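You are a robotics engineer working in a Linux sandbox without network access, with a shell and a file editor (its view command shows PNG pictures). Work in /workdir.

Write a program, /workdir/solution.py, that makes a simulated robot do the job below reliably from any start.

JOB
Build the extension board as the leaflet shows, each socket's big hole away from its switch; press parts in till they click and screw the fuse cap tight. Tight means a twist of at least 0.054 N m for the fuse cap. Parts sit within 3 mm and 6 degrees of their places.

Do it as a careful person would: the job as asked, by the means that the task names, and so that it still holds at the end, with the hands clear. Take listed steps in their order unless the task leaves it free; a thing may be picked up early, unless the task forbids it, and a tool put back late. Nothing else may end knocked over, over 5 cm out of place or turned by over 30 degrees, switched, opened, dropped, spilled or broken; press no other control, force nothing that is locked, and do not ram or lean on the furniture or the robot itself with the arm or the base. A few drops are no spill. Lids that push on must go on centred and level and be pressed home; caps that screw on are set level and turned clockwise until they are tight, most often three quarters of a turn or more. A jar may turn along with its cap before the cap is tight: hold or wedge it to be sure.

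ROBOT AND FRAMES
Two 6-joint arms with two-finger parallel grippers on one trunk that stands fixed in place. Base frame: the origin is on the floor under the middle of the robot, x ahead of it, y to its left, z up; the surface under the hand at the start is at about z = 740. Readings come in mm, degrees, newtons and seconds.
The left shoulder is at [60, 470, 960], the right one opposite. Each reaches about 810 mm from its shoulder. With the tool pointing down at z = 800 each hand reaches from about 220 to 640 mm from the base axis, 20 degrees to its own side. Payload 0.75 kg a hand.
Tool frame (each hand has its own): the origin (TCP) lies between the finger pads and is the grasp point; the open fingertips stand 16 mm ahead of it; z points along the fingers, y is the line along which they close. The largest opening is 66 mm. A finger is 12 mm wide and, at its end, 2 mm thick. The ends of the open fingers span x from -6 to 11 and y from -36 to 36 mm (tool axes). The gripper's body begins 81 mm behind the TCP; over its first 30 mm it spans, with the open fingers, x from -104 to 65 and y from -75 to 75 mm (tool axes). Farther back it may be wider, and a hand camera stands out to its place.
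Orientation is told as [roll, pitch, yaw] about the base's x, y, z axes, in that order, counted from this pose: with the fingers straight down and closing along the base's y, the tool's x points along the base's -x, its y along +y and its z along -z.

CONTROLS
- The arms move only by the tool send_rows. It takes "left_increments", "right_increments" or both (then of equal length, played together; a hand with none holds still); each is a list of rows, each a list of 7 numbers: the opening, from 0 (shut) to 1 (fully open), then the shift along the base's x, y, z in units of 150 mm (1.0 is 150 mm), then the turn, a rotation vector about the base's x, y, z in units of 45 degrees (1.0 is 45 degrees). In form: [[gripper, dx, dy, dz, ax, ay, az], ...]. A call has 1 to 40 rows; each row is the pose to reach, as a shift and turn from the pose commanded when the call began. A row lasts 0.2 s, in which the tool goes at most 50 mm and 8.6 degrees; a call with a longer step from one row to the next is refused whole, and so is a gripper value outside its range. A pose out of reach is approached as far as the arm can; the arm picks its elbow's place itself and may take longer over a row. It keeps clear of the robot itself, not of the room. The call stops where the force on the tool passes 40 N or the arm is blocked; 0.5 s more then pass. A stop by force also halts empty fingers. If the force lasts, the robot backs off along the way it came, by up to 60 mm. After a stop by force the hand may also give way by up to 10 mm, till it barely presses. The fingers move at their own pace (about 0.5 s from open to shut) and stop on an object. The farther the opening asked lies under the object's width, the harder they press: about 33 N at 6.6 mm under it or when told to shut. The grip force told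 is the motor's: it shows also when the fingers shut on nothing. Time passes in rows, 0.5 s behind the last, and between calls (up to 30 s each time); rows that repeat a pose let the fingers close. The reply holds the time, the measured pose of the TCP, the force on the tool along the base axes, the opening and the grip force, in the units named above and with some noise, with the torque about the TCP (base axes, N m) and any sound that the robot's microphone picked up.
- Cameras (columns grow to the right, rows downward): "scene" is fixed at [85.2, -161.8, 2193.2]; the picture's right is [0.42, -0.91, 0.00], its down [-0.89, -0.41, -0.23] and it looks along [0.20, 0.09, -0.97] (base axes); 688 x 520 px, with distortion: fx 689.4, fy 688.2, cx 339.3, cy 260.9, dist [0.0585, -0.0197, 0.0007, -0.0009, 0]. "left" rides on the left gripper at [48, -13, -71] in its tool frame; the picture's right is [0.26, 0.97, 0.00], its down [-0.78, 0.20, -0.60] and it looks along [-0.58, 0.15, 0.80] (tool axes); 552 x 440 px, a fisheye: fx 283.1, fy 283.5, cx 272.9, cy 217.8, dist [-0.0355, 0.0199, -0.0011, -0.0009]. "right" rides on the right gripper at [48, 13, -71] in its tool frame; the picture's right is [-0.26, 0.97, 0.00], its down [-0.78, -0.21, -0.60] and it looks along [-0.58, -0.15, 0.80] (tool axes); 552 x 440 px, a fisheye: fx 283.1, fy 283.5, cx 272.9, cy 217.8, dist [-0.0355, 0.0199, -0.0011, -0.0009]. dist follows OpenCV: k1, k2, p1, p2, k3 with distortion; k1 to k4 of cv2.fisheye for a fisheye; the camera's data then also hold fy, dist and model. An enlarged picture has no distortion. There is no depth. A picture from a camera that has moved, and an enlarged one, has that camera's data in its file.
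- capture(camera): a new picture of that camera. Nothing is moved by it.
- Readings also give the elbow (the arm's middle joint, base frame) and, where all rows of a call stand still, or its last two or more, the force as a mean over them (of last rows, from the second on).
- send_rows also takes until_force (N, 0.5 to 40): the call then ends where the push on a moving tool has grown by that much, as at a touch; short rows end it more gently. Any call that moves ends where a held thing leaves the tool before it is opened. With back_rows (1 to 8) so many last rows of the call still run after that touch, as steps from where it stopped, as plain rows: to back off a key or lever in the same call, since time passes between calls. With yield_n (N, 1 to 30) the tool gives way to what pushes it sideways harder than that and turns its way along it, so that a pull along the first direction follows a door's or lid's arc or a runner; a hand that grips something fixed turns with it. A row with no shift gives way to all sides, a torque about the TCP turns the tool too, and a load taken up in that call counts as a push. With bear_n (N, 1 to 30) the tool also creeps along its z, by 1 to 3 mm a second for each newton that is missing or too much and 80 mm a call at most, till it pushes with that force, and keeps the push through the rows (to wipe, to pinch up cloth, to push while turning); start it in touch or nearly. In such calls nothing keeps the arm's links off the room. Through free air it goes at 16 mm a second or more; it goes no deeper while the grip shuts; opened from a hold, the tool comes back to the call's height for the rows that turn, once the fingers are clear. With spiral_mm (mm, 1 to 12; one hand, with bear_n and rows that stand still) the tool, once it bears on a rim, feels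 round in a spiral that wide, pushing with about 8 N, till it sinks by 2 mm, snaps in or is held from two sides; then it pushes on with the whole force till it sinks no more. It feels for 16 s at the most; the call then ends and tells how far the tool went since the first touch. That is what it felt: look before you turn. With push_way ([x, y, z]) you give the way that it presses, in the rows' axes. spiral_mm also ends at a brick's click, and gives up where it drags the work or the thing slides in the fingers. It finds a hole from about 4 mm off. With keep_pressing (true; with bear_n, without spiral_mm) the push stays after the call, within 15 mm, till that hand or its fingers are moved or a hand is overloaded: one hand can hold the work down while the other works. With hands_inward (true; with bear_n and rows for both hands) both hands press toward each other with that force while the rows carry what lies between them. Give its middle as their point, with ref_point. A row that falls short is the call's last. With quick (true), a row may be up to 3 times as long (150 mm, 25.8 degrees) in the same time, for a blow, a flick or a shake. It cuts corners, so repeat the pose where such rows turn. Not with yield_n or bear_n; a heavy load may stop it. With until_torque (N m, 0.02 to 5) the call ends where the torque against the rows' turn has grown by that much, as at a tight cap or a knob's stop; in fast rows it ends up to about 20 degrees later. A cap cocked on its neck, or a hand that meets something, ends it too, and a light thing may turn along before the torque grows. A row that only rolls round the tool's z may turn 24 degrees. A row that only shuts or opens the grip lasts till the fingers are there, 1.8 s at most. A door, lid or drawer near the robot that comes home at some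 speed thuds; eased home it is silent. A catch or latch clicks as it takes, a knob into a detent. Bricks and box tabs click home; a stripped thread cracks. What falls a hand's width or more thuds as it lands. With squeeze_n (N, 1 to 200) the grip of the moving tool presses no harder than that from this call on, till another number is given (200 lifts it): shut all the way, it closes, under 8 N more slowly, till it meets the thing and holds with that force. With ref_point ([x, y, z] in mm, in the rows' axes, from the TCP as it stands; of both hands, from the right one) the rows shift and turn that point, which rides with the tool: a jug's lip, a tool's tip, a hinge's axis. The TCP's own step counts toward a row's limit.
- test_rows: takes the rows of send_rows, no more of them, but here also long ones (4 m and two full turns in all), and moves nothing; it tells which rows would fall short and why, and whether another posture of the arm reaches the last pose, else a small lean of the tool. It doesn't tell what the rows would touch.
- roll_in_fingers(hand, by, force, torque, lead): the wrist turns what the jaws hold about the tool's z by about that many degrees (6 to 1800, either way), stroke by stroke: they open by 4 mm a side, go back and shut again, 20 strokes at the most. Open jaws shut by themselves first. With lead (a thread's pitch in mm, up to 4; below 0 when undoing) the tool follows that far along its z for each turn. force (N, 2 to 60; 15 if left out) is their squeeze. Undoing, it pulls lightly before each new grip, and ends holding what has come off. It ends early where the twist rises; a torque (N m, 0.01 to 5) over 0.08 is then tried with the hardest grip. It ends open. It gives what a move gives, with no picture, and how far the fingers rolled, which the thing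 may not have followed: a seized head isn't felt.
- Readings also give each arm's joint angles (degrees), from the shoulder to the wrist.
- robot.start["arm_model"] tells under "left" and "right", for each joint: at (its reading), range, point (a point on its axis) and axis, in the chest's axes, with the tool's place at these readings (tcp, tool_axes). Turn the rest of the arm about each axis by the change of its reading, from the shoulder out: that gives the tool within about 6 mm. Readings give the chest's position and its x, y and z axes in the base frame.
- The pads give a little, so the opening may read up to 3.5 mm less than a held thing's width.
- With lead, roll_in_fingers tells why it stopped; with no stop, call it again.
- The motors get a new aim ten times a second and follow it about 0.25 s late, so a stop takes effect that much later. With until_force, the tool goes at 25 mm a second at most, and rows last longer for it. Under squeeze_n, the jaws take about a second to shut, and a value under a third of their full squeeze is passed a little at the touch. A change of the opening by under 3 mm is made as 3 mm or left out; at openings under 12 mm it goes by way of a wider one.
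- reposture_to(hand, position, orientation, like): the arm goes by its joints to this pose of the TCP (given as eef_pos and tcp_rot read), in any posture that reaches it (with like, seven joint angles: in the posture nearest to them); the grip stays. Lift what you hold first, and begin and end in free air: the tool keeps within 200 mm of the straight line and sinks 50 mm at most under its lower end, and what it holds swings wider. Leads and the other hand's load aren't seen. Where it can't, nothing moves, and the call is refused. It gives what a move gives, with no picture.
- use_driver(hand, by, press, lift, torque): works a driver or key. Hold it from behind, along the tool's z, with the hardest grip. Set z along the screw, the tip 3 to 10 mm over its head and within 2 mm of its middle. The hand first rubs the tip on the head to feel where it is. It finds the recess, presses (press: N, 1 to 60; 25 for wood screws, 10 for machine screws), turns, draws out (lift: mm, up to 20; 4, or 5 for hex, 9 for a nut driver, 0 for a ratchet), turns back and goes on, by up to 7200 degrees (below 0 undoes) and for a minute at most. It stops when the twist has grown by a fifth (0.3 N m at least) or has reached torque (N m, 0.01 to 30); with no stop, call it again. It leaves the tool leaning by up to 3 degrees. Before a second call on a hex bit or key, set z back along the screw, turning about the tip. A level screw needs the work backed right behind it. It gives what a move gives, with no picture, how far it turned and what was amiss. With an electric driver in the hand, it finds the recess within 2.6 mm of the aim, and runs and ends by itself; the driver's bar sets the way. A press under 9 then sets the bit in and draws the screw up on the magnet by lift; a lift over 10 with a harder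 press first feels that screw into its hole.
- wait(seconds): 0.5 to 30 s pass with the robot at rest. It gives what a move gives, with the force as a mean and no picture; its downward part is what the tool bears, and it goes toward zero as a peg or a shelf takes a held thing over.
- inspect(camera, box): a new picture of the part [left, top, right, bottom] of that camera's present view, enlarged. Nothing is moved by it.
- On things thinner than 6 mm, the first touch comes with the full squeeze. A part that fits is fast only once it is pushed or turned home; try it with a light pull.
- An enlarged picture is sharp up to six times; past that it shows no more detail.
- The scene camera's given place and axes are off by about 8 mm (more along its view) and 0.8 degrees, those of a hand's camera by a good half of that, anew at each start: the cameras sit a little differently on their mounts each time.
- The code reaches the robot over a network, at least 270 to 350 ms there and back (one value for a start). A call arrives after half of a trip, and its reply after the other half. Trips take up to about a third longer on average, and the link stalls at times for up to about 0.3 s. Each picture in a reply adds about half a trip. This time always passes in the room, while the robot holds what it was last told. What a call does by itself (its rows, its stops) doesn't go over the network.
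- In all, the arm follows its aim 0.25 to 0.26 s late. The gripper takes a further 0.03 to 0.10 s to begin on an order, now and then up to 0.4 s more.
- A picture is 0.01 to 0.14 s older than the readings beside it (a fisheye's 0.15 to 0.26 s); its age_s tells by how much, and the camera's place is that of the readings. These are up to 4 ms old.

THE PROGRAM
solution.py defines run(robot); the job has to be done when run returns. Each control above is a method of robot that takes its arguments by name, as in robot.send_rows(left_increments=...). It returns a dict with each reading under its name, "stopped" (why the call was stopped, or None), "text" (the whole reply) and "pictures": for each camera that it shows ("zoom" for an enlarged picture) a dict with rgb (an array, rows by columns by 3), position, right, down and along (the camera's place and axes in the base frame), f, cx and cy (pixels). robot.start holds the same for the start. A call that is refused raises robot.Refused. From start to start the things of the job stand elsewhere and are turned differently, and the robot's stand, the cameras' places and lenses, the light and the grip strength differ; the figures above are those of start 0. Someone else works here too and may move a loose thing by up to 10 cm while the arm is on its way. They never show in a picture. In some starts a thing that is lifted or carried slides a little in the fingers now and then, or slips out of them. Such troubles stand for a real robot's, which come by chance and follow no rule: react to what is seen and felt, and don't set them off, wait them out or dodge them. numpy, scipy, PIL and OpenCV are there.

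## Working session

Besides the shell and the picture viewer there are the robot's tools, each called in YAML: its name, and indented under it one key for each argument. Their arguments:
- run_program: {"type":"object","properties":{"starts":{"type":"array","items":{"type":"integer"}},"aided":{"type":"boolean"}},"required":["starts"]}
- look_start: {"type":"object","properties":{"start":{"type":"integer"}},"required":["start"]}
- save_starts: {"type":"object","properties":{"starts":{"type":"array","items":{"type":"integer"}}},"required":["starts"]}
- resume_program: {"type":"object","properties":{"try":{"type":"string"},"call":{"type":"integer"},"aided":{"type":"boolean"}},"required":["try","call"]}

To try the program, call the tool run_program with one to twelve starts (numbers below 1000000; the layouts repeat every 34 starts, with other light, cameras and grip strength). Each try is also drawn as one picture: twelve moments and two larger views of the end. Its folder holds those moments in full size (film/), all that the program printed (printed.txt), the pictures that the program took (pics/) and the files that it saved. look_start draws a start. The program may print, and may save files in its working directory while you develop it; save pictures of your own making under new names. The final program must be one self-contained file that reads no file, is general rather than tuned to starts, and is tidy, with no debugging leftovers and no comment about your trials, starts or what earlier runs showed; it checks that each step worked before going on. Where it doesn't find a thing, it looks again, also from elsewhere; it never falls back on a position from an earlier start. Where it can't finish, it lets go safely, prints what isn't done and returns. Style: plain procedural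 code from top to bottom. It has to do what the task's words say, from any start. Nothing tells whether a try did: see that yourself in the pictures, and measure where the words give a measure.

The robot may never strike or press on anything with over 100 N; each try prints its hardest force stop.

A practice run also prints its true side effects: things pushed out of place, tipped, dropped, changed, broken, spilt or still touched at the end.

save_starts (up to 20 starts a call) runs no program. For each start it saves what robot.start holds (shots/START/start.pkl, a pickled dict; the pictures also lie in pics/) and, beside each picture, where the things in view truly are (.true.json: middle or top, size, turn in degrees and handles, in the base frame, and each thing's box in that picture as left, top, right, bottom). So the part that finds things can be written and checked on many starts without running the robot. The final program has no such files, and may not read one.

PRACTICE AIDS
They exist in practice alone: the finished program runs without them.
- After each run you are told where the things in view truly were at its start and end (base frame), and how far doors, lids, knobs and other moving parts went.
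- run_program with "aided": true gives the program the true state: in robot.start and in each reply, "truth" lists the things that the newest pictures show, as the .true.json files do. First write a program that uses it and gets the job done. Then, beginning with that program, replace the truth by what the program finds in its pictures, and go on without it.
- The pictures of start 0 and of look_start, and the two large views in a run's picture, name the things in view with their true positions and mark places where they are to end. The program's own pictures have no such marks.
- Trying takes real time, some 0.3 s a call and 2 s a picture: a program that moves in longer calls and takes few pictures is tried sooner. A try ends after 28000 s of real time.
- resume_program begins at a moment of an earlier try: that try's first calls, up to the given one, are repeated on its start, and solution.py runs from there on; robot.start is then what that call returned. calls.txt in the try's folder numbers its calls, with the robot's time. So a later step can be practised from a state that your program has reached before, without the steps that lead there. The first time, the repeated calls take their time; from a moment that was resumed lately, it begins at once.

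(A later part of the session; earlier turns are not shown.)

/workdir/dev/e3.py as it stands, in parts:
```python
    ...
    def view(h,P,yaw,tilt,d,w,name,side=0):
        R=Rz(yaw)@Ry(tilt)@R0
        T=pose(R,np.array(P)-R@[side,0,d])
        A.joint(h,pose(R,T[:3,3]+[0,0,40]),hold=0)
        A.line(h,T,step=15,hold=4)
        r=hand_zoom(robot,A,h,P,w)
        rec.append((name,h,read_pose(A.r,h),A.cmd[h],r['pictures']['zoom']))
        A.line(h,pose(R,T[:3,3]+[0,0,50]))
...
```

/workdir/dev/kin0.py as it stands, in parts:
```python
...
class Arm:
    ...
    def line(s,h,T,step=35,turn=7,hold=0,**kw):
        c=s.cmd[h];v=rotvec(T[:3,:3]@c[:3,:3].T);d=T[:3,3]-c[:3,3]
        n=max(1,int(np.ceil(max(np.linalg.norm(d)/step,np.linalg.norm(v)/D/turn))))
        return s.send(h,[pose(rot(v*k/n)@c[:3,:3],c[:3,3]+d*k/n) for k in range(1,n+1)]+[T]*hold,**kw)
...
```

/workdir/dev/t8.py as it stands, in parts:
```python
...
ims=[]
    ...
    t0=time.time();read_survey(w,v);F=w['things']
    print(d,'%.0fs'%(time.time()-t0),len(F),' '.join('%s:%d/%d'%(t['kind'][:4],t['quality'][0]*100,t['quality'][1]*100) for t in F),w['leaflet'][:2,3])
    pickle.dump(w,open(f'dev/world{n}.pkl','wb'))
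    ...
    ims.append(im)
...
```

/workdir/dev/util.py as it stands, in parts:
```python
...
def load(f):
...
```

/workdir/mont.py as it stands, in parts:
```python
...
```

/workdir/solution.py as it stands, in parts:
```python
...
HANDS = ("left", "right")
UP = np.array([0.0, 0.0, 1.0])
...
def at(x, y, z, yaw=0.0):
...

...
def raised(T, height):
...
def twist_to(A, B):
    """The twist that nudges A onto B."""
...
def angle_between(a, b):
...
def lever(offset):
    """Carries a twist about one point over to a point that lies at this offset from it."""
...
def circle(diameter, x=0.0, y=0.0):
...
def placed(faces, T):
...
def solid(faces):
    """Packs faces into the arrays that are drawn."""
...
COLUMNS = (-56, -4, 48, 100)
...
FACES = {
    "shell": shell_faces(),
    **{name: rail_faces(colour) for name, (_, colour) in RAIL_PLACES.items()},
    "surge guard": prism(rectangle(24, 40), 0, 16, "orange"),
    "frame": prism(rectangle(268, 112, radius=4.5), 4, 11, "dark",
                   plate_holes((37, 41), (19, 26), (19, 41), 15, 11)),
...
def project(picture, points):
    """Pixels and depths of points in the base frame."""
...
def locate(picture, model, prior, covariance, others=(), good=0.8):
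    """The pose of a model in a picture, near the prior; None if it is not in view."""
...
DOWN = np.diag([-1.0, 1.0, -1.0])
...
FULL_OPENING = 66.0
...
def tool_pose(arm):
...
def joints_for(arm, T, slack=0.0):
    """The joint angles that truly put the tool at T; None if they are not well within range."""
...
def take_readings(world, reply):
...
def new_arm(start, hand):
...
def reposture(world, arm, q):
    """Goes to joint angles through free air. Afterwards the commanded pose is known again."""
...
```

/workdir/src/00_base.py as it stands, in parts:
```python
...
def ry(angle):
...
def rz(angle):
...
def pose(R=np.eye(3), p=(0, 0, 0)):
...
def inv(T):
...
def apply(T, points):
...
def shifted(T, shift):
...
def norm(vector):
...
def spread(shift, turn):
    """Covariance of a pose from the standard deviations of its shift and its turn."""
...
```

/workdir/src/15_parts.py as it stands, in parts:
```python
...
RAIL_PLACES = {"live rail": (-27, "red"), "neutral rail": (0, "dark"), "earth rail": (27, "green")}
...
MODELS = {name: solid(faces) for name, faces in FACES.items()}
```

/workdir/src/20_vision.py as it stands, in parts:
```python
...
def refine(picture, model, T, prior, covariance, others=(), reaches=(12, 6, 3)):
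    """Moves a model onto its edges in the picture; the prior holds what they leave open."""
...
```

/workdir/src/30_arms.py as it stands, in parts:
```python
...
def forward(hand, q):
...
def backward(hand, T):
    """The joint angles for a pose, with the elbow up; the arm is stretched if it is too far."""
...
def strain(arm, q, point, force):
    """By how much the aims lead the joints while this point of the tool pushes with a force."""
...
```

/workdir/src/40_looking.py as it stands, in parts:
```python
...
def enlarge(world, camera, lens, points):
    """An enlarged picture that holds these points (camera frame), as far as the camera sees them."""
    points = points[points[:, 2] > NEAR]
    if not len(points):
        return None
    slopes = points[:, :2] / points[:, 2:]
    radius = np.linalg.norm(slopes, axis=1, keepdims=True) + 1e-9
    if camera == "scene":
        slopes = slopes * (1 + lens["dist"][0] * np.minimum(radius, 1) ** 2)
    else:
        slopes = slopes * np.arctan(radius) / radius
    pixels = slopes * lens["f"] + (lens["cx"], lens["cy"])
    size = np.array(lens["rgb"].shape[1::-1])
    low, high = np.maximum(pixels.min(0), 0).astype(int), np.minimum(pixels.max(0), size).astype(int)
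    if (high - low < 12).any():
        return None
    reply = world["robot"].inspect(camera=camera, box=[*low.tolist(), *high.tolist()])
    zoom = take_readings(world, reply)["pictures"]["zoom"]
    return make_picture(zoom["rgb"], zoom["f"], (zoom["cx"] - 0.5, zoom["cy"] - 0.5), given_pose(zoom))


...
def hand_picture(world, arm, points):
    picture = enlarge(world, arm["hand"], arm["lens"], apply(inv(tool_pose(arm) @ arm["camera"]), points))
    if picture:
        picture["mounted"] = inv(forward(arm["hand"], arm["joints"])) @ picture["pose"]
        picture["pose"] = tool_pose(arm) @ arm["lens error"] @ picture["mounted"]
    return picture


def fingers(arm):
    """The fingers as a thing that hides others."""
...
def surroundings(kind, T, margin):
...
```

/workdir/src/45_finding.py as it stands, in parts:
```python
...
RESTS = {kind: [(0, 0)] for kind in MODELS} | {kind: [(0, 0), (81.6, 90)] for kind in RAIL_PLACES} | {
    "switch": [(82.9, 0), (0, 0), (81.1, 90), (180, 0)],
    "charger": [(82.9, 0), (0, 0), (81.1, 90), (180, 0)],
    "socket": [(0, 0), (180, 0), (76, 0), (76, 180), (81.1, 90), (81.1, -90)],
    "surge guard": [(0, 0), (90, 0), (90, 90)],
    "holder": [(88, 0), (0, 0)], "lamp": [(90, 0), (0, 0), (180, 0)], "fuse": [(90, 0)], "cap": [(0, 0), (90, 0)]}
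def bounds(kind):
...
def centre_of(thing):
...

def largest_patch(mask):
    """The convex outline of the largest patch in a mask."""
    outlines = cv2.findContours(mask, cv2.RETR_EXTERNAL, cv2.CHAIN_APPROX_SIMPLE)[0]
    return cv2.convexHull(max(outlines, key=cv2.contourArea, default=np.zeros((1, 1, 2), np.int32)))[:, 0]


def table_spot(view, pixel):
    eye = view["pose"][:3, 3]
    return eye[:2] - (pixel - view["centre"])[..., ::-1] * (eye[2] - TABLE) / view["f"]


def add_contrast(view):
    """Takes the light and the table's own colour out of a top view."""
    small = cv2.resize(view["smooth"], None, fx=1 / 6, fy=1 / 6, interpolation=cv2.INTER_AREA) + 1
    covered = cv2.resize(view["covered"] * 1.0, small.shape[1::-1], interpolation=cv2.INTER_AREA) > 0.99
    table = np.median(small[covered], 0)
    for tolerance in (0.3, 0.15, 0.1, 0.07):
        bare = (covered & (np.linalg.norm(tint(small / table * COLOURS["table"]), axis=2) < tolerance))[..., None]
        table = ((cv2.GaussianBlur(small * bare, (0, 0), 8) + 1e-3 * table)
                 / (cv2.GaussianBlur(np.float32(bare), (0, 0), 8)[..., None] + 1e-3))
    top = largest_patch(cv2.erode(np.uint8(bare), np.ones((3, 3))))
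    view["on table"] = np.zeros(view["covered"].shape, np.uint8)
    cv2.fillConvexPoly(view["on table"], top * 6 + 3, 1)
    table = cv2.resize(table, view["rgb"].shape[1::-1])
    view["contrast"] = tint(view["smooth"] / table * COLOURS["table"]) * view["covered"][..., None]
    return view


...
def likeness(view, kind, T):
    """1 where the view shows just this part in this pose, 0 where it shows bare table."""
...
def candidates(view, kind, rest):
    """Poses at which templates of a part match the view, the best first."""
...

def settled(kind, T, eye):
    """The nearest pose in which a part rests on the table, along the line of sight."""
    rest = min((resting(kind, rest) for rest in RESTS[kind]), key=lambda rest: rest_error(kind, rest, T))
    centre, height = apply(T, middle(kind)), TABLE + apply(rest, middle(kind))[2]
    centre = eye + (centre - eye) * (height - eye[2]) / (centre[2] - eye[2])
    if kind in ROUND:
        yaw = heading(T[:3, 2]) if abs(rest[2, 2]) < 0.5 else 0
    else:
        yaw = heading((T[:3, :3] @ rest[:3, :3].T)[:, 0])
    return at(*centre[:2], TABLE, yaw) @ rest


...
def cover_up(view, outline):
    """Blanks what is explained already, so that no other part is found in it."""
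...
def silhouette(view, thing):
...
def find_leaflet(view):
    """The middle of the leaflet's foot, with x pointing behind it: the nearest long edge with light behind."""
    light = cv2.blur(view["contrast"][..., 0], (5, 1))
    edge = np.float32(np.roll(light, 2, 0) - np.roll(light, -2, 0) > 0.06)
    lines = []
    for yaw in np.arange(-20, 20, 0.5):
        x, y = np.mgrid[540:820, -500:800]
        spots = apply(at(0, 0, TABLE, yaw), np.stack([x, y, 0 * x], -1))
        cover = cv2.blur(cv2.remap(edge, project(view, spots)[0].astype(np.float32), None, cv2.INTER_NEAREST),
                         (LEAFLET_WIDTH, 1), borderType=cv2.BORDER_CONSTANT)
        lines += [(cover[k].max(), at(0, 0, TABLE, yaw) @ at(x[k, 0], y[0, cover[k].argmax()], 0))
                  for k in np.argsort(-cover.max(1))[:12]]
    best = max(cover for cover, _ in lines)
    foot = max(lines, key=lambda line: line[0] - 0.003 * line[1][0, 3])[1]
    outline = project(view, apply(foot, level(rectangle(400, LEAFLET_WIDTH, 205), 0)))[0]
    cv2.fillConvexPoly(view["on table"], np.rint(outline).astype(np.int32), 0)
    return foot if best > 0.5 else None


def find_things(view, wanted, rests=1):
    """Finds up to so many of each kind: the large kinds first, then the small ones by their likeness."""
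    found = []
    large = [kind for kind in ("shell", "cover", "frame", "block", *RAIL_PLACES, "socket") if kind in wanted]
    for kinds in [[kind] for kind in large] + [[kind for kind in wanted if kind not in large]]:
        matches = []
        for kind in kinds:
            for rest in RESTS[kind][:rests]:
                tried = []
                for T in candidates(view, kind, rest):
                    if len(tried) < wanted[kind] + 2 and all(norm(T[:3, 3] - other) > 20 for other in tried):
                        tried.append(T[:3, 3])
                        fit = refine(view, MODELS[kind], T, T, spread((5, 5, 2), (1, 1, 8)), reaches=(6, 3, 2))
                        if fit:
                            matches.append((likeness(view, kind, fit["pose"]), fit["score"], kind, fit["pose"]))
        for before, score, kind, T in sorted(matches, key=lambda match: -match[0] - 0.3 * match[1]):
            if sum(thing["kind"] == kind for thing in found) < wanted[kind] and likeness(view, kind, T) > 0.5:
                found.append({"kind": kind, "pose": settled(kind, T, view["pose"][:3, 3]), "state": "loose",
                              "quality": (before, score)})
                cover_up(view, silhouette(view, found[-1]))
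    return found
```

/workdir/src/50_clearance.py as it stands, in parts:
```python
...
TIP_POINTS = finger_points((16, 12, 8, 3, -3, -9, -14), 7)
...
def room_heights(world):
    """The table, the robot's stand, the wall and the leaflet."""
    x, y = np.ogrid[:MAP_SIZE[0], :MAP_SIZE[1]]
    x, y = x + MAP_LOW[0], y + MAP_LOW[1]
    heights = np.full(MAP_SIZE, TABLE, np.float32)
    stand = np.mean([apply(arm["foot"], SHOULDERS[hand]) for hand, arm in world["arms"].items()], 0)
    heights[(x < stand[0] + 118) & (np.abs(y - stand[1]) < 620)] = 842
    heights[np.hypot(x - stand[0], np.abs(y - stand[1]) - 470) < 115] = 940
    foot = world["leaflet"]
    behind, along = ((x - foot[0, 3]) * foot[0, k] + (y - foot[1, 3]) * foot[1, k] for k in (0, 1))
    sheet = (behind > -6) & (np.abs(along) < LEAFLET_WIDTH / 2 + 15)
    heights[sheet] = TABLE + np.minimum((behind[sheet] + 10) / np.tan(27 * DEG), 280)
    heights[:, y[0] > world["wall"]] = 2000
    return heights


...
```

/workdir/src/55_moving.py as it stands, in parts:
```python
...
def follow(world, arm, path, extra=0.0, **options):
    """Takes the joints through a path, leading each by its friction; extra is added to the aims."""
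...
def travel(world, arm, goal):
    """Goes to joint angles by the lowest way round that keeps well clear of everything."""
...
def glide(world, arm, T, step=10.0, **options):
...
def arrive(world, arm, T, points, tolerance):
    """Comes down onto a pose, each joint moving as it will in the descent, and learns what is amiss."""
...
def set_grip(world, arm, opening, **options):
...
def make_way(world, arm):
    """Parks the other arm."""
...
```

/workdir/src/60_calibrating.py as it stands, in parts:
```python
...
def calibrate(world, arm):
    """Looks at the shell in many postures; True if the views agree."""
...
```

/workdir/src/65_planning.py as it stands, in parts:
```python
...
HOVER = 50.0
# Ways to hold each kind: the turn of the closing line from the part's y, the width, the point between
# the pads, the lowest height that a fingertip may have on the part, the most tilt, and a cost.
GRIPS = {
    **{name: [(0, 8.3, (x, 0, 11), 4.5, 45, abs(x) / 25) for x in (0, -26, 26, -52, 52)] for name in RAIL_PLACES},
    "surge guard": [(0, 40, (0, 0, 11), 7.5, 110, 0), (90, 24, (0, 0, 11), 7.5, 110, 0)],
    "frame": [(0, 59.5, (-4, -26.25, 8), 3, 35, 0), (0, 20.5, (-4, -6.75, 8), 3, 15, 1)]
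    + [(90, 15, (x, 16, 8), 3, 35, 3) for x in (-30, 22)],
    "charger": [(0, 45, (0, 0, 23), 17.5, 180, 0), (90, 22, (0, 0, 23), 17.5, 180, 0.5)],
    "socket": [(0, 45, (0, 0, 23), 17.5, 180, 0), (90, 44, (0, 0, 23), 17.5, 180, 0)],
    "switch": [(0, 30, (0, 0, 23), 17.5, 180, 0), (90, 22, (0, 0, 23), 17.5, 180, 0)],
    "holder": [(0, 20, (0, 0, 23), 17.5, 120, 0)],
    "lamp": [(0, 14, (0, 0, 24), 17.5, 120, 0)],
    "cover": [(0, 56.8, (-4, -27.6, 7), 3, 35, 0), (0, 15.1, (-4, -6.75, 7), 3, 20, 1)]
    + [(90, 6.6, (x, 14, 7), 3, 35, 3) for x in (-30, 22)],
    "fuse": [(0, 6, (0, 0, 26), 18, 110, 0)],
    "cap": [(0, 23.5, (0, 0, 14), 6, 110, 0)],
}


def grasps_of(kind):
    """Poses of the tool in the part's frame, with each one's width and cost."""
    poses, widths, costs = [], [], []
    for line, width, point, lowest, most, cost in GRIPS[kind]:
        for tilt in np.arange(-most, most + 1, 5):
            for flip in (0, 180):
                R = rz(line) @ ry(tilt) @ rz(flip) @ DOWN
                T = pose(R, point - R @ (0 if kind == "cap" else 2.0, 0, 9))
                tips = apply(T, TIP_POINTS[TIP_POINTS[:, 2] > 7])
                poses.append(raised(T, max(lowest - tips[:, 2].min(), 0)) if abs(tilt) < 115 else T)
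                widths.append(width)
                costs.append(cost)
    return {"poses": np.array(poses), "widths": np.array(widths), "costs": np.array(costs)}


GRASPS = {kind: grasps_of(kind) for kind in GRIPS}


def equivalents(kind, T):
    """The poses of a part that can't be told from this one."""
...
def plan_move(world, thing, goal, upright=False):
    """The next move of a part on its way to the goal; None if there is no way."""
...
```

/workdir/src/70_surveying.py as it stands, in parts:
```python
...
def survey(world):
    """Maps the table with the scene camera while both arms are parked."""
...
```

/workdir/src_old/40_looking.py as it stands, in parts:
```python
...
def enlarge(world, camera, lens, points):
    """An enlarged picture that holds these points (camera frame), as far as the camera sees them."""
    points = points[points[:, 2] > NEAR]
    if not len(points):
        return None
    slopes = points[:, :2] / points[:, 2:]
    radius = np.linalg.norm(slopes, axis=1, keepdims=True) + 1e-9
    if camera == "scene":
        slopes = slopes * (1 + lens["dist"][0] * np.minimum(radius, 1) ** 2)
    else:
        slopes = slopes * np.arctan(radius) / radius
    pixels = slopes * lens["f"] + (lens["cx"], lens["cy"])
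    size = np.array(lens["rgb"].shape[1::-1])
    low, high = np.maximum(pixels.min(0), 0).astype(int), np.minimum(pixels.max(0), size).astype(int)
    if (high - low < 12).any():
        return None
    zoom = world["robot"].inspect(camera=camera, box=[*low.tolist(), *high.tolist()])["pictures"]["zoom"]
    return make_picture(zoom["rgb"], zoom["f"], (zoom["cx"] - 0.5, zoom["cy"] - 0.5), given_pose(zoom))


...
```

View /workdir/v/a.png

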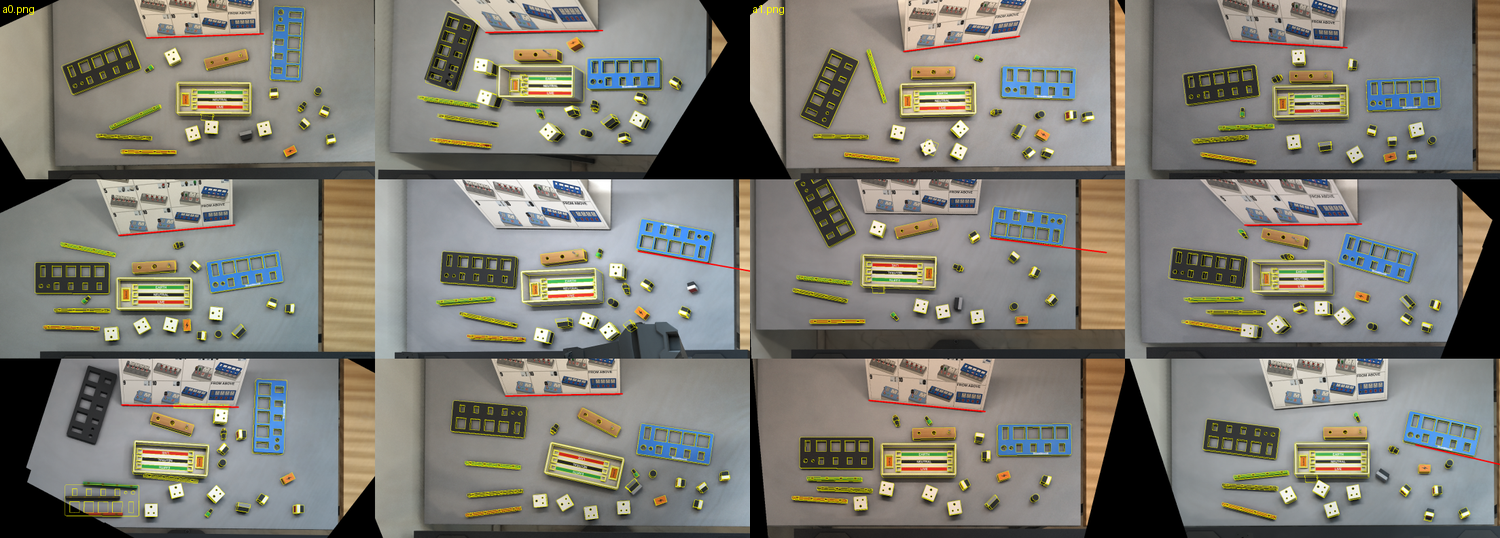

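```bash
cd /workdir && python3 - <<'EOF'
s=open('src/45_finding.py').read()
s=s.replace('''    foot = max(lines, key=lambda line: line[0] - 0.003 * line[1][0, 3])[1]
''','''    foot = min((foot for cover, foot in lines if cover > 0.92 * best), key=lambda foot: foot[0, 3])
''')
s=s.replace('''    top = largest_patch(cv2.erode(np.uint8(bare), np.ones((3, 3))))
    view["on table"] = np.zeros(view["covered"].shape, np.uint8)
    cv2.fillConvexPoly(view["on table"], top * 6 + 3, 1)
''','''    top = cv2.convexHull(cv2.findNonZero(cv2.erode(np.uint8(bare), np.ones((5, 5)), borderValue=0)))
    view["on table"] = cv2.fillConvexPoly(np.zeros(view["covered"].shape, np.uint8), top * 6 + 3, 1)
    view["on table"] = cv2.dilate(view["on table"], np.ones((13, 13)))
    view["bare"] = cv2.resize(np.uint8(bare), view["rgb"].shape[1::-1], interpolation=cv2.INTER_NEAREST)
''')
a=s.index('def largest_patch');b=s.index('def table_spot');s=s[:a]+s[b:]
a=s.index('def find_things')
s=s[:a]+'''def find_things(view, wanted, rests=1):
    """Finds up to so many of each kind: the large kinds first, then the small ones by their likeness."""
    found = []
    large = [kind for kind in ("shell", "cover", "frame", "block", *RAIL_PLACES, "socket") if kind in wanted]
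    small = [kind for kind in wanted if kind not in (*large, "charger")]
    for kinds in [[kind] for kind in large] + [small] + [["charger"]] * ("charger" in wanted):
        matches = []
        for kind in kinds:
            for rest in RESTS[kind][:rests]:
                tried = []
                for T in candidates(view, kind, rest):
                    if len(tried) < wanted[kind] + 2 + 6 * (kind == "charger") and all(
                            norm(T[:3, 3] - other) > 20 for other in tried):
                        tried.append(T[:3, 3])
                        matches += [(*match, kind) for match in polished(view, kind, T)]
        for merit, T, kind in sorted(matches, key=lambda match: -match[0]):
            if (merit > 0.97 and sum(thing["kind"] == kind for thing in found) < wanted[kind]
                    and likeness(view, kind, T) > 0.5):
                found.append({"kind": kind, "pose": settled(kind, T, view["pose"][:3, 3]), "state": "loose",
                              "merit": merit})
                cover_up(view, silhouette(view, found[-1]))
    return found


'''
s=s.replace('def settled(','''def lookalikes(kind, T):
    """This pose and those that look much like it."""
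    if kind == "socket":
        return list(T @ pose(rz([0, 90, 180, 270])))
    if kind == "charger" and abs(T[2, 2]) < 0.7:
        body = pose(p=apply(T, (0, 0, 8)))
        return [T, body @ pose(rz(180)) @ inv(body) @ T]
    return [T]


def polished(view, kind, rough):
    """Rough matches fitted to the edges in the view, each with its merit."""
    fits = [refine(view, MODELS[kind], T, T, spread((5, 5, 2), (1, 1, 8)), reaches=(6, 3, 2))
            for T in lookalikes(kind, rough)]
    return [(likeness(view, kind, fit["pose"]) + fit["score"] / 2, fit["pose"]) for fit in fits if fit]


def settled(''')
open('src/45_finding.py','w').write(s)
EOF
sed -i "s|'%s:%d/%d'%(t\['kind'\]\[:4\],t\['quality'\]\[0\]\*100,t\['quality'\]\[1\]\*100)|'%s:%d'%(t['kind'][:4],t['merit']*100)|" dev/t8.py
python3 dev/t8.py runs/010_start{0,17} runs/011_start{1,4,8,9} & python3 dev/t8.py runs/011_start{11,14,24,25,31,32}; wait; python3 mont.py v/a.png 2 0.68 v/a0.png v/a1.png
```

```text
runs/010_start0 16s 20 shel:110 cove:141 fram:139 bloc:121 live:122 neut:133 eart:130 sock:137 sock:128 sock:126 sock:119 surg:140 lamp:138 swit:138 hold:138 swit:136 swit:134 swit:126 cap:126 char:106 [677.82  45.68]
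runs/010_start17 38s 20 shel:104 cove:137 fram:118 bloc:129 live:124 neut:135 eart:127 sock:137 sock:135 sock:126 sock:125 surg:137 swit:134 swit:131 swit:130 cap:129 lamp:126 swit:125 hold:114 char:143 [691.91 165.17]
runs/011_start1 26s 20 shel:104 cove:134 fram:132 bloc:97 live:127 neut:135 eart:132 sock:134 sock:131 sock:129 sock:123 cap:144 surg:141 lamp:134 hold:134 swit:132 swit:130 swit:130 swit:125 char:123 [622.31 149.81]
runs/011_start4 26s 20 shel:114 cove:141 fram:134 bloc:138 live:131 neut:135 eart:130 sock:136 sock:134 sock:134 sock:133 surg:142 hold:142 cap:135 swit:134 swit:129 swit:124 lamp:123 swit:98 char:104 [628.28 143.52]
runs/011_start8 41s 19 cove:137 fram:130 bloc:117 live:99 neut:136 eart:117 sock:133 sock:131 sock:126 sock:123 hold:141 surg:139 swit:135 swit:134 lamp:134 swit:133 swit:130 cap:127 char:121 [635.5  137.93]
runs/011_start9 36s 20 shel:111 cove:136 fram:136 bloc:120 live:134 neut:136 eart:131 sock:137 sock:136 sock:135 sock:126 surg:141 lamp:139 hold:138 swit:136 swit:135 cap:134 swit:133 swit:131 char:131 [676.1 105.9]
runs/011_start11 28s 19 shel:105 cove:131 fram:124 bloc:112 live:117 neut:136 eart:129 sock:123 sock:123 sock:117 swit:134 swit:133 swit:131 hold:130 surg:130 cap:129 swit:128 lamp:123 char:134 [647.97  19.75]
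runs/011_start14 26s 20 shel:108 cove:136 fram:135 bloc:112 live:127 neut:125 eart:122 sock:132 sock:129 sock:124 sock:123 lamp:139 swit:135 swit:128 surg:127 cap:126 swit:124 hold:122 swit:122 char:124 [646.1  194.92]
runs/011_start24 30s 19 shel:98 cove:131 fram:132 bloc:120 live:132 neut:108 sock:134 sock:134 sock:131 sock:125 cap:136 surg:135 hold:134 swit:133 swit:131 swit:131 swit:131 lamp:125 char:128 [683.46 164.04]
runs/011_start25 39s 20 shel:113 cove:136 fram:124 bloc:132 live:125 neut:133 eart:131 sock:135 sock:133 sock:128 sock:126 surg:135 lamp:135 swit:135 swit:132 swit:130 hold:128 swit:128 cap:126 char:143 [642.77 143.61]
runs/011_start31 35s 20 shel:104 cove:132 fram:131 bloc:114 live:127 neut:127 eart:122 sock:127 sock:126 sock:124 sock:117 hold:141 surg:133 swit:133 lamp:133 swit:132 swit:132 swit:129 cap:126 char:125 [635.09 147.81]
runs/011_start32 34s 20 shel:108 cove:132 fram:131 bloc:115 live:129 neut:126 eart:127 sock:137 sock:125 sock:122 sock:119 lamp:134 surg:131 swit:130 swit:129 cap:127 swit:126 hold:122 swit:115 char:128 [641.21  37.03]
```

View /workdir/v/a.png

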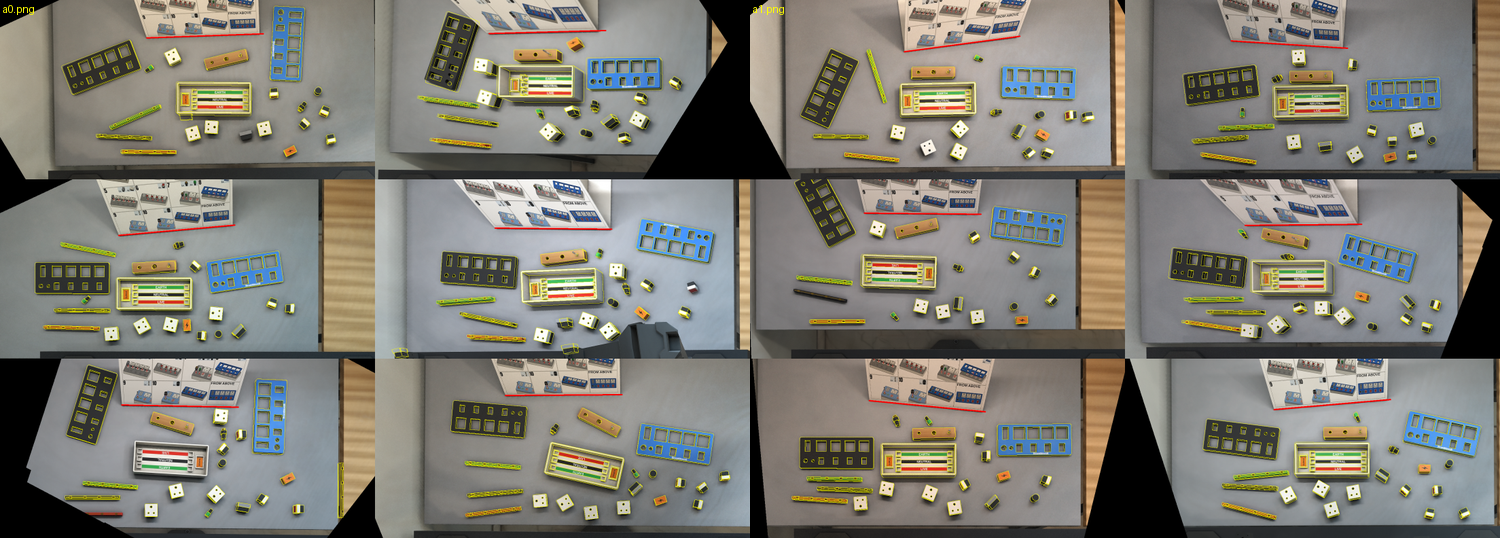

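```bash
cd /workdir && sed -i 's/merit > 0.97 and/merit > 0.9 and/' src/45_finding.py && cat > src/75_handling.py <<'EOF'
# ---------------------------------------------------------------- looking closely, picking up, putting down

def neighbours(world, thing, reach=200):
    return [(MODELS[other["kind"]], other["pose"]) for other in world["things"]
            if other is not thing and other["state"] != "held" and other["pose"] is not None
            and norm(centre_of(other) - centre_of(thing)) < reach]


def about(T, point, shift, turn, axes=np.eye(3)):
    """Covariance of the pose T from doubts that are told at a point and in axes of their own."""
    L = lever(T[:3, 3] - point) @ np.kron(np.eye(2), axes)
    return L @ spread(shift, turn) @ L.T


def look_at(world, arm, thing, doubt):
    """The pose of a loose thing as this hand sees it; None if it isn't near its place on the map."""
    kind, T = thing["kind"], thing["pose"]
    picture = hand_picture(world, arm, surroundings(kind, T, 8 + 2 * doubt))
    if picture is None:
        return None
    others = [fingers(arm), *neighbours(world, thing)]
    swing = min(1.2 * doubt, 60 * doubt / np.ptp(bounds(kind), axis=0).max())
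    fits = [locate(picture, MODELS[kind], guess, about(guess, centre_of(thing), (doubt, doubt, 1.5), (0.6, 0.6, swing)), others)
            for guess in lookalikes(kind, T)]
    fit = max(filter(None, fits), key=lambda fit: fit["score"], default=None)
    trace("look", kind, [round(fit["score"], 2) for fit in fits if fit], fit and twist_to(T, fit["pose"]), picture=picture, fits=[fit])
    return fit["pose"] if fit and fit["score"] > 0.5 else None


def look_in_hand(world, arm, picture, shift=1.5, turn=3.0):
    """Finds how the part lies between the fingers."""
    thing, tool = arm["held"], tool_pose(arm)
    T = tool @ arm["in hand"]
    covariance = about(T, apply(tool, (2, 0, 11)), (shift, 0.7, shift), (1.2, turn, 1.2), tool[:3, :3])
    fit = locate(picture, MODELS[thing["kind"]], T, covariance, [fingers(arm)])
    trace("in hand", thing["kind"], fit and round(fit["score"], 2), fit and twist_to(arm["in hand"], inv(tool) @ fit["pose"]), picture=picture, fits=[fit])
    if fit and fit["score"] > 0.5:
        arm["in hand"] = inv(tool) @ fit["pose"]
        return True
    return False


def pick_up(world, thing, move, seen):
    arm = move["arm"]
    T = seen @ inv(thing["pose"]) @ move["from"] @ move["grasp"]
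    arrive(world, arm, raised(T, 18), np.array([(0, 0, 12)]), 0.8)
    glide(world, arm, T, 4)
    trace("at grasp", twist_to(T, tool_pose(arm)), arm["force"])
    set_grip(world, arm, 0)
    trace("shut", arm["opening"], move["width"], twist_to(T, tool_pose(arm)), arm["force"])
    arm["held"], arm["in hand"], thing["state"] = thing, inv(move["grasp"]), "held"
    glide(world, arm, raised(T, HOVER))
    return look_in_hand(world, arm, hand_picture(world, arm, surroundings(thing["kind"], tool_pose(arm) @ arm["in hand"], 10)))


def let_go(world, arm, spare):
    thing = arm["held"]
    thing["pose"], thing["state"], arm["held"] = tool_pose(arm) @ arm["in hand"], "loose", None
    set_grip(world, arm, arm["opening"] + 2 * spare + 2)


def put_down(world, move):
    arm = move["arm"]
    thing = arm["held"]
    travel(world, arm, joints_for(arm, raised(move["to"] @ move["grasp"], HOVER)))
    look_in_hand(world, arm, hand_picture(world, arm, surroundings(thing["kind"], tool_pose(arm) @ arm["in hand"], 10)))
    T = move["to"] @ inv(arm["in hand"])
    glide(world, arm, raised(T, 8))
    glide(world, arm, raised(T, -3), 3)
    trace("put down", twist_to(T, tool_pose(arm)), arm["force"])
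    let_go(world, arm, 5)
    thing["pose"] = move["to"]
    glide(world, arm, raised(T, HOVER))


def fetch(world, thing, goal, upright=False):
    """Gets a part into a hand that can bring it to the goal."""
    for _ in range(8):
        world["moves"] += 1
        move = plan_move(world, thing, goal, upright)
        arm = move["arm"]
        trace("plan", thing["kind"], arm["hand"], move["final"], round(move["cost"], 1), move["to"][:3, 3], "tilts", [round(angle_between(-(move[end] @ move["grasp"])[:3, 2], UP)) for end in ("from", "to")])
        make_way(world, arm)
        arm["grip"] = min(move["width"] + 10, FULL_OPENING)
        T = move["from"] @ move["grasp"]
        travel(world, arm, joints_for(arm, raised(T, HOVER)))
        seen = look_at(world, arm, thing, 6)
        pick_up(world, thing, move, seen)
        if move["final"]:
            return move
        put_down(world, move)


EOF
cat > src/80_inserting.py <<'EOF'
# ---------------------------------------------------------------- building the board

# Each step: the kind, its place on the board, and how far above it the part meets its guide.
STEPS = [(name, at(20, y, 6), 7) for name, (y, _) in RAIL_PLACES.items()]
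STEPS += [("surge guard", at(-108, 0, 6), 6), ("frame", at(0, 0, 30), 4), ("charger", at(-106, 24, 25), 16)]
STEPS += [("socket", at(x, 24, 25), 16) for x in COLUMNS] + [("switch", at(x, -30, 25), 16) for x in COLUMNS]
STEPS += [("holder", at(-113, -30, 25), 16), ("lamp", at(-86, -30, 25), 16), ("cover", at(0, 0, 41), 12)]


def board_model(world):
    faces = list(FACES["shell"])
    for thing in world["things"]:
        if thing["state"] == "seated":
            faces += placed(FACES[thing["kind"]], thing["place"])
    return solid(faces)


def move_board(world, T):
    world["board"]["pose"] = T
    for thing in world["things"]:
        if thing["state"] == "seated":
            thing["pose"] = T @ thing["place"]


def look_at_board(world, arm, picture, place, doubt):
    T = world["board"]["pose"]
    others = [fingers(arm)] + [(MODELS[arm["held"]["kind"]], tool_pose(arm) @ arm["in hand"])] if arm["held"] else [fingers(arm)]
    covariance = about(T, apply(T, place[:3, 3]), (doubt, doubt, 1.2), (0.4, 0.4, doubt / 2))
    fit = locate(picture, board_model(world), T, covariance, others)
    trace("board", fit and round(fit["score"], 2), fit and twist_to(T @ place, fit["pose"] @ place), picture=picture, fits=[fit])
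    return fit["pose"] if fit and fit["score"] > 0.5 else None


EOF
cat > dev/tracing.py <<'EOF'
import pickle,time,os,sys
from PIL import Image
np.set_printoptions(precision=2,suppress=True,linewidth=220)
TRACE={'n':0,'world':None}
def trace(*a,picture=None,fits=()):
    tag=''
    if picture is not None:
        TRACE['n']+=1;tag='#%d'%TRACE['n']
        im=(255*(picture['rgb']/255.)**.7).astype(np.uint8)
        for r in fits:
            if r is None: continue
            px=project(picture,apply(r['pose'],r['edges']['points']))[0]
            for (u,v),m in zip(px,r['matched']):
                cv2.circle(im,(int(round(u)),int(round(v))),1,(0,255,0) if m>.5 else (255,0,255),-1)
        Image.fromarray(im).save('o%03d.jpg'%TRACE['n'],quality=88)
        pickle.dump({'jpg':cv2.imencode('.jpg',picture['rgb'],[1,96])[1],**{k:v for k,v in picture.items() if k not in('rgb','smooth')},
           'fits':[r and r['pose'] for r in fits],'tag':a[:2],'arms':{h:{k:v for k,v in arm.items() if k!='lens'} for h,arm in TRACE['world']['arms'].items()},
           'things':TRACE['world']['things']},open('p%03d.pkl'%TRACE['n'],'wb'))
    print('[%d]'%TRACE['world']['robot'].calls,*a,tag)
class Counted:
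    def __init__(s,robot,calls=0): s.r=robot;s.calls=calls;s.start=robot.start;s.Refused=robot.Refused;s.last=robot.start
    def __getattr__(s,name):
        def f(**k):
            r=getattr(s.r,name)(**k);s.calls+=1;s.last=r
            extra=[l for l in r['text'].split('\n') if not l.startswith(('time_s','left_','right_','chest','left joints','right joints')) and name!='inspect']
            if extra: print('[%d] ROBOT'%s.calls,name,' | '.join(extra)[:400])
            return r
        return f
def checkpoint(world,name):
    pickle.dump({**{k:v for k,v in world.items() if k not in('robot','room','table')},'table':np.packbits(world['table']),'calls':world['robot'].calls,'start':{'pictures':{'scene':world['robot'].start['pictures']['scene']}}},open('ck_%s.pkl'%name,'wb'))
    print('CHECKPOINT',name,world['robot'].calls)
def restore(robot,f):
    w=pickle.load(open(f,'rb'));w['robot']=Counted(robot,w['calls']);w['robot'].start=w['start'];TRACE['world']=w
    w['table']=np.unpackbits(w['table']).reshape(MAP_SIZE)>0;w['room']=room_heights(w);take_readings(w,robot.start);return w
EOF
cat > dev/e8.py <<'EOF'
def run(robot):
    robot=Counted(robot)
    world={'robot':robot,'arms':{h:new_arm(robot.start,h) for h in HANDS},'moves':0};TRACE['world']=world
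    take_readings(world,robot.start)
    for h in HANDS: reposture(world,world['arms'][h],PARKED[h])
    survey(world)
    trace([(t['kind'],round(t['merit'],2)) for t in world['things']])
    for h in HANDS: print(calibrate(world,world['arms'][h]),time.process_time())
    world['room']=room_heights(world)
    checkpoint(world,'cal')
    kind,place,guide=STEPS[0]
    thing=[t for t in world['things'] if t['kind']==kind][0]
    move=fetch(world,thing,world['board']['pose']@place);arm=move['arm']
    place=inv(world['board']['pose'])@move['to']
    travel(world,arm,joints_for(arm,raised(move['to']@move['grasp'],HOVER)))
    for h in (guide+8,guide+4,guide+4):
        pic=hand_picture(world,arm,np.vstack([surroundings(kind,tool_pose(arm)@arm['in hand'],10),surroundings(kind,move['to'],25)]))
        look_in_hand(world,arm,pic);B=look_at_board(world,arm,pic,place,2);move_board(world,B)
        T=B@place@inv(arm['in hand'])
        print(arrive(world,arm,raised(T,h),apply(arm['in hand'],[(-100,0,0),(100,0,0)]),.5),twist_to(raised(T,h),tool_pose(arm)),arm['bias'])
    checkpoint(world,'above')
    for h in (guide,guide-3,1,-1):
        glide(world,arm,raised(T,h),2);trace(h,twist_to(T,tool_pose(arm)),arm['force'])
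    for F in (4,8,12,16,20,25,30):
        e=strain(arm,arm['target'],apply(T,(2,0,12)),-UP*F)
        r=follow(world,arm,[arm['target']]*3,extra=e);trace(F,twist_to(T,tool_pose(arm)),arm['force'],r[arm['hand']+'_moment'],arm['aim']-arm['joints'])
    follow(world,arm,[arm['target']]*3);trace(0,twist_to(T,tool_pose(arm)),arm['force'])
    let_go(world,arm,3);glide(world,arm,raised(T,70))
    pic=hand_picture(world,arm,surroundings(kind,move['to'],25))
    B=look_at_board(world,arm,pic,place,2);thing['pose']=B@place;look_at(world,arm,thing,2)
EOF
cat > build.sh <<'EOF'
#!/bin/bash
cd /workdir; cat src/[0-8]*.py dev/tracing.py "$@" > solution.py; python3 -m py_compile solution.py
EOF
chmod +x build.sh; ./build.sh dev/e8.py
cat > dev/t10.py <<'EOF'
exec(open('dev/vutil.py').read())
for n in map(int,sys.argv[1:]):
    w=pickle.load(open(f'dev/world{n}.pkl','rb'));B=w['board']['pose'];print('start',n)
    if w['board']['kind']!='shell': continue
    for kind,place,guide in STEPS:
        T=[t for t in w['things'] if t['kind']==kind and t['state']=='loose']
        if not T: continue
        t=T[0];t0=time.time();out=[]
        for k in range(4):
            w['moves']+=1;m=plan_move(w,t,raised(B@place,7*(kind=='cover')))
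            if m is None: out.append('NONE');break
            out.append('%s %.1f %s'%(m['arm']['hand'][0],m['cost'],[round(angle_between(-(m[e]@m['grasp'])[:3,2],UP)) for e in('from','to')]))
            t['pose']=m['to']
            if m['final']: break
        t['pose']=B@place;t['state']='seated'
        print('  %-12s %.1fs'%(kind,time.time()-t0),' | '.join(out))
EOF
python3 dev/t10.py 0 24
```

```text
start 0
  live rail    1.2s NONE
  neutral rail 0.0s l 0.8 [20, 20]
  earth rail   0.0s l 3.4 [5, 5]
  surge guard  0.6s r 4.2 [10, 10] | l 0.0 [0, 0]
  frame        0.0s l 1.2 [10, 10]
  charger      0.4s NONE
  socket       0.4s l 4.8 [20, 20] | l 0.0 [5, 5]
  socket       0.0s l 1.2 [10, 10]
  socket       0.0s r 0.2 [10, 10]
  socket       0.0s r 0.0 [5, 5]
  switch       0.5s r 7.7 [8, 8] | l 3.6 [48, 35]
  switch       0.0s r 3.8 [48, 35]
  switch       0.5s r 7.6 [2, 2] | r 3.6 [48, 35]
  switch       0.4s r 7.1 [12, 12] | r 2.9 [48, 35]
  holder       0.0s r 5.6 [48, 40]
  lamp         0.1s NONE
  cover        0.4s NONE
start 24
  live rail    0.0s l 1.9 [10, 10]
  neutral rail 0.0s l 0.0 [0, 0]
  surge guard  0.5s r 4.0 [0, 0] | l 0.0 [0, 0]
  frame        0.0s l 2.8 [25, 25]
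  charger      0.4s l 6.8 [2, 2] | l 2.8 [43, 40]
  socket       0.0s l 0.0 [0, 0]
  socket       0.0s l 0.0 [0, 0]
  socket       0.0s l 0.0 [5, 5]
  socket       0.0s l 0.1 [5, 5]
  switch       0.5s r 7.6 [2, 2] | l 3.6 [48, 35]
  switch       0.5s r 6.8 [38, 45] | l 0.0 [0, 0]
  switch       0.4s r 8.9 [38, 45] | l 0.0 [0, 0]
  switch       0.5s r 6.9 [2, 2] | l 2.9 [48, 35]
  holder       0.2s r 10.3 [28, 28] | l 4.6 [48, 40]
  lamp         0.1s NONE
  cover        0.4s NONE
```

```bash
cd /workdir && python3 - <<'EOF'
s=open('src/65_planning.py').read()
a=s.index('# Ways to hold');b=s.index('GRASPS = ')
s=s[:a]+'''# Ways to hold each kind: the turn of the closing line from the part's y, the width, the point between
# the pads, how low and how far to the side of it a fingertip may go, the most tilt, and a cost.
GRIPS = {
    **{name: [(0, 8.3, (x, 0, 11), 6, 99, 45, abs(x) / 25) for x in (0, -26, 26, -52, 52)] for name in RAIL_PLACES},
    "surge guard": [(0, 40, (0, 0, 11), 3.5, 9, 110, 0), (90, 24, (0, 0, 11), 3.5, 17, 110, 0)],
    "frame": [(0, 59.5, (-4, -26.25, 8), 4, 99, 35, 0), (0, 20.5, (-4, -6.75, 8), 4, 99, 15, 1)]
    + [(90, 15, (x, 16, 8), 4, 99, 35, 3) for x in (-30, 22)],
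    "charger": [(0, 45, (0, 0, 23), 5.5, 8, 180, 0), (90, 22, (0, 0, 23), 5.5, 19, 180, 0.5)],
    "socket": [(0, 45, (0, 0, 23), 5.5, 19, 180, 0), (90, 44, (0, 0, 23), 5.5, 19, 180, 0)],
    "switch": [(0, 30, (0, 0, 23), 5.5, 8, 180, 0), (90, 22, (0, 0, 23), 5.5, 12, 180, 0)],
    "holder": [(0, 20, (0, 0, 23), 5.5, 7, 120, 0)],
    "lamp": [(0, 14, (0, 0, 24), 6.5, 4.7, 120, 0)],
    "cover": [(0, 56.8, (-4, -27.6, 8), 3, 99, 25, 0), (0, 15.1, (-4, -6.75, 8), 3, 99, 20, 1)]
    + [(0, 56.8, (-4, -27.6, 7), 5, 99, 35, 0.2)] + [(90, 6.6, (x, 14, 7), 5, 99, 35, 3) for x in (-30, 22)],
    "fuse": [(0, 6, (0, 0, 26), 7, 1.8, 110, 0)],
    "cap": [(0, 23.5, (0, 0, 14), 7, 9, 110, 0)],
}


def grasps_of(kind):
    """Poses of the tool in the part's frame, with each one's width and cost."""
    poses, widths, costs = [], [], []
    for line, width, point, low, side, most, cost in GRIPS[kind]:
        for tilt in np.arange(-most, most + 1, 5):
            for flip in (0, 180):
                R = ry(tilt) @ rz(flip) @ DOWN
                T = pose(R, -R @ (0 if kind == "cap" else 2.0, 0, 9))
                tips = apply(T, TIP_POINTS[TIP_POINTS[:, 2] > 7])
                way = -np.sign(tilt) * (20 < abs(tilt) < 160)
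                T = shifted(T, (-way * max((way * tips[:, 0]).max() - side, 0), 0,
                                max(-low - tips[:, 2].min(), 0) * (abs(tilt) < 115)))
                poses.append(pose(rz(line), point) @ T)
                widths.append(width)
                costs.append(cost)
    return {"poses": np.array(poses), "widths": np.array(widths), "costs": np.array(costs)}


'''+s[b:]
open('src/65_planning.py','w').write(s)
s=open('src/50_clearance.py').read()
s=s.replace('< 620)] = 842','< 620)] = 834')
open('src/50_clearance.py','w').write(s)
EOF
sed -i "s/7\*(kind=='cover')/9*(kind=='cover')/; s/B=w\['board'\]\['pose'\];/B=w['board']['pose'];w['room']=room_heights(w);/" dev/t10.py; python3 dev/t10.py 0 | tr '\n' ';'; ./build.sh dev/e8.py
```

```text
start 0;  live rail    0.1s l 3.1 [5, 5];  neutral rail 0.1s l 0.8 [20, 20];  earth rail   0.1s l 3.1 [5, 5];  surge guard  0.8s r 4.2 [10, 10] | l 0.0 [0, 0];  frame        0.1s l 1.2 [10, 10];  charger      0.6s NONE;  socket       0.5s l 4.8 [20, 20] | l 0.0 [5, 5];  socket       0.1s l 1.2 [10, 10];  socket       0.1s r 0.2 [10, 10];  socket       0.0s r 0.0 [5, 5];  switch       0.7s r 7.7 [8, 8] | l 3.6 [48, 35];  switch       0.0s r 3.8 [48, 35];  switch       0.7s r 7.3 [38, 45];  switch       0.7s r 7.1 [12, 12] | r 2.9 [48, 35];  holder       0.1s r 5.6 [48, 40];  lamp         0.2s l 10.5 [0, 0] | l 6.5 [50, 40];  cover        0.0s r 1.4 [25, 25];
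```

run_program:
  starts: [0]

```text
start 0: the program crashed; ended at 4 s after 3 calls; force stops 0; side effects: none; picture: runs/012_start0/film.png
truly, at the start (base frame, mm): board shell middle [438.0, 24.0, 757.0], turned -91.0 degrees; earth rail middle [377.0, 322.0, 748.0], turned -67.0 degrees; neutral rail middle [305.0, 364.0, 748.0], turned 87.0 degrees; live rail middle [247.0, 272.0, 748.0], turned 89.0 degrees; surge guard middle [242.0, -253.0, 748.0], turned 26.0 degrees; grid frame middle [564.0, 444.0, 746.0], turned -69.0 degrees; socket module middle [594.0, 174.0, 754.0], turned 115.0 degrees; switch module middle [458.0, -195.0, 751.0], turned 3.0 degrees; socket module middle [311.0, 103.0, 754.0], turned -75.0 degrees; switch module middle [285.0, -402.0, 751.0], turned 12.0 degrees; socket module middle [333.0, 35.0, 754.0], turned 176.0 degrees; switch module middle [342.0, -306.0, 751.0], turned 134.0 degrees; socket module middle [325.0, -158.0, 754.0], turned 103.0 degrees; switch module middle [387.0, -382.0, 751.0], turned -23.0 degrees; charging module middle [303.0, -91.0, 751.0], turned -168.0 degrees; pilot lamp middle [556.0, 267.0, 747.0], turned 33.0 degrees
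truly, at the end (base frame, mm): board shell middle [438.0, 24.0, 757.0], turned -91.0 degrees; earth rail middle [377.0, 322.0, 748.0], turned -67.0 degrees; neutral rail middle [305.0, 364.0, 748.0], turned 87.0 degrees; live rail middle [247.0, 272.0, 748.0], turned 89.0 degrees; cartridge fuse middle [596.0, -76.0, 760.0], turned -77.0 degrees; surge guard middle [242.0, -253.0, 748.0], turned 26.0 degrees; grid frame middle [564.0, 444.0, 746.0], turned -69.0 degrees; socket module middle [594.0, 174.0, 754.0], turned 115.0 degrees; switch module middle [458.0, -195.0, 751.0], turned 3.0 degrees; socket module middle [311.0, 103.0, 754.0], turned -75.0 degrees; switch module middle [285.0, -402.0, 751.0], turned 12.0 degrees; socket module middle [333.0, 35.0, 754.0], turned 176.0 degrees; switch module middle [342.0, -306.0, 751.0], turned 134.0 degrees; socket module middle [325.0, -158.0, 754.0], turned 103.0 degrees; switch module middle [387.0, -382.0, 751.0], turned -23.0 degrees; charging module middle [303.0, -91.0, 751.0], turned -168.0 degrees
Traceback (most recent call last):
  File "solution.py", line 1542, in run
    survey(world)
    ~~~~~~^^^^^^^
  File "solution.py", line 1359, in survey
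    view = add_contrast(top_view(scene_tiles(world), WORK_LOW, WORK_HIGH, 1))
                                 ~~~~~~~~~~~^^^^^^^
  File "solution.py", line 737, in scene_tiles
    tiles = [scene_picture(world, box_corners((x0 - 10, y0 - 10, TABLE), (x1 + 10, y1 + 10, TABLE)))
             ~~~~~~~~~~~~~^^^^^^^^^^^^^^^^^^^^^^^^^^^^^^^^^^^^^^^^^^^^^^^^^^^^^^^^^^^^^^^^^^^^^^^^^^
  File "solution.py", line 684, in scene_picture
    return enlarge(world, "scene", lens, apply(inv(given_pose(lens)), points))
  File "solution.py", line 678, in enlarge
    zoom = take_readings(world, reply)["pictures"]["zoom"]
           ~~~~~~~~~~~~~^^^^^^^^^^^^^^
  File "solution.py", line 600, in take_readings
    arm["joints"] = backward(hand, read_pose(reply, hand))
                                   ~~~~~~~~~^^^^^^^^^^^^^
  File "solution.py", line 594, in read_pose
    roll, pitch, yaw = reply[hand + "_tcp_rot"]
                       ~~~~~^^^^^^^^^^^^^^^^^^^
KeyError: 'left_tcp_rot'
```

```bash
cd /workdir && python3 - <<'EOF'
s=open('src/40_looking.py').read()
s=s.replace('''    reply = world["robot"].inspect(camera=camera, box=[*low.tolist(), *high.tolist()])
    zoom = take_readings(world, reply)["pictures"]["zoom"]
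''','''    zoom = world["robot"].inspect(camera=camera, box=[*low.tolist(), *high.tolist()])["pictures"]["zoom"]
''')
s=s.replace('''    if picture:
        picture["mounted"]''','''    if picture:
        read = forward(arm["hand"], arm["joints"])
        creep = picture["pose"][:3, 3] - apply(read, arm["camera"][:3, 3])
        arm["joints"] = backward(arm["hand"], shifted(read, creep))
        picture["mounted"]''')
open('src/40_looking.py','w').write(s)
EOF
wc -l src/*; ./build.sh dev/e8.py
```

```text
  119 src/00_base.py
   74 src/10_shapes.py
   84 src/15_parts.py
  241 src/20_vision.py
  135 src/30_arms.py
   90 src/40_looking.py
  206 src/45_finding.py
   88 src/50_clearance.py
  114 src/55_moving.py
   70 src/60_calibrating.py
  135 src/65_planning.py
   22 src/70_surveying.py
   93 src/75_handling.py
   33 src/80_inserting.py
 1504 total
```

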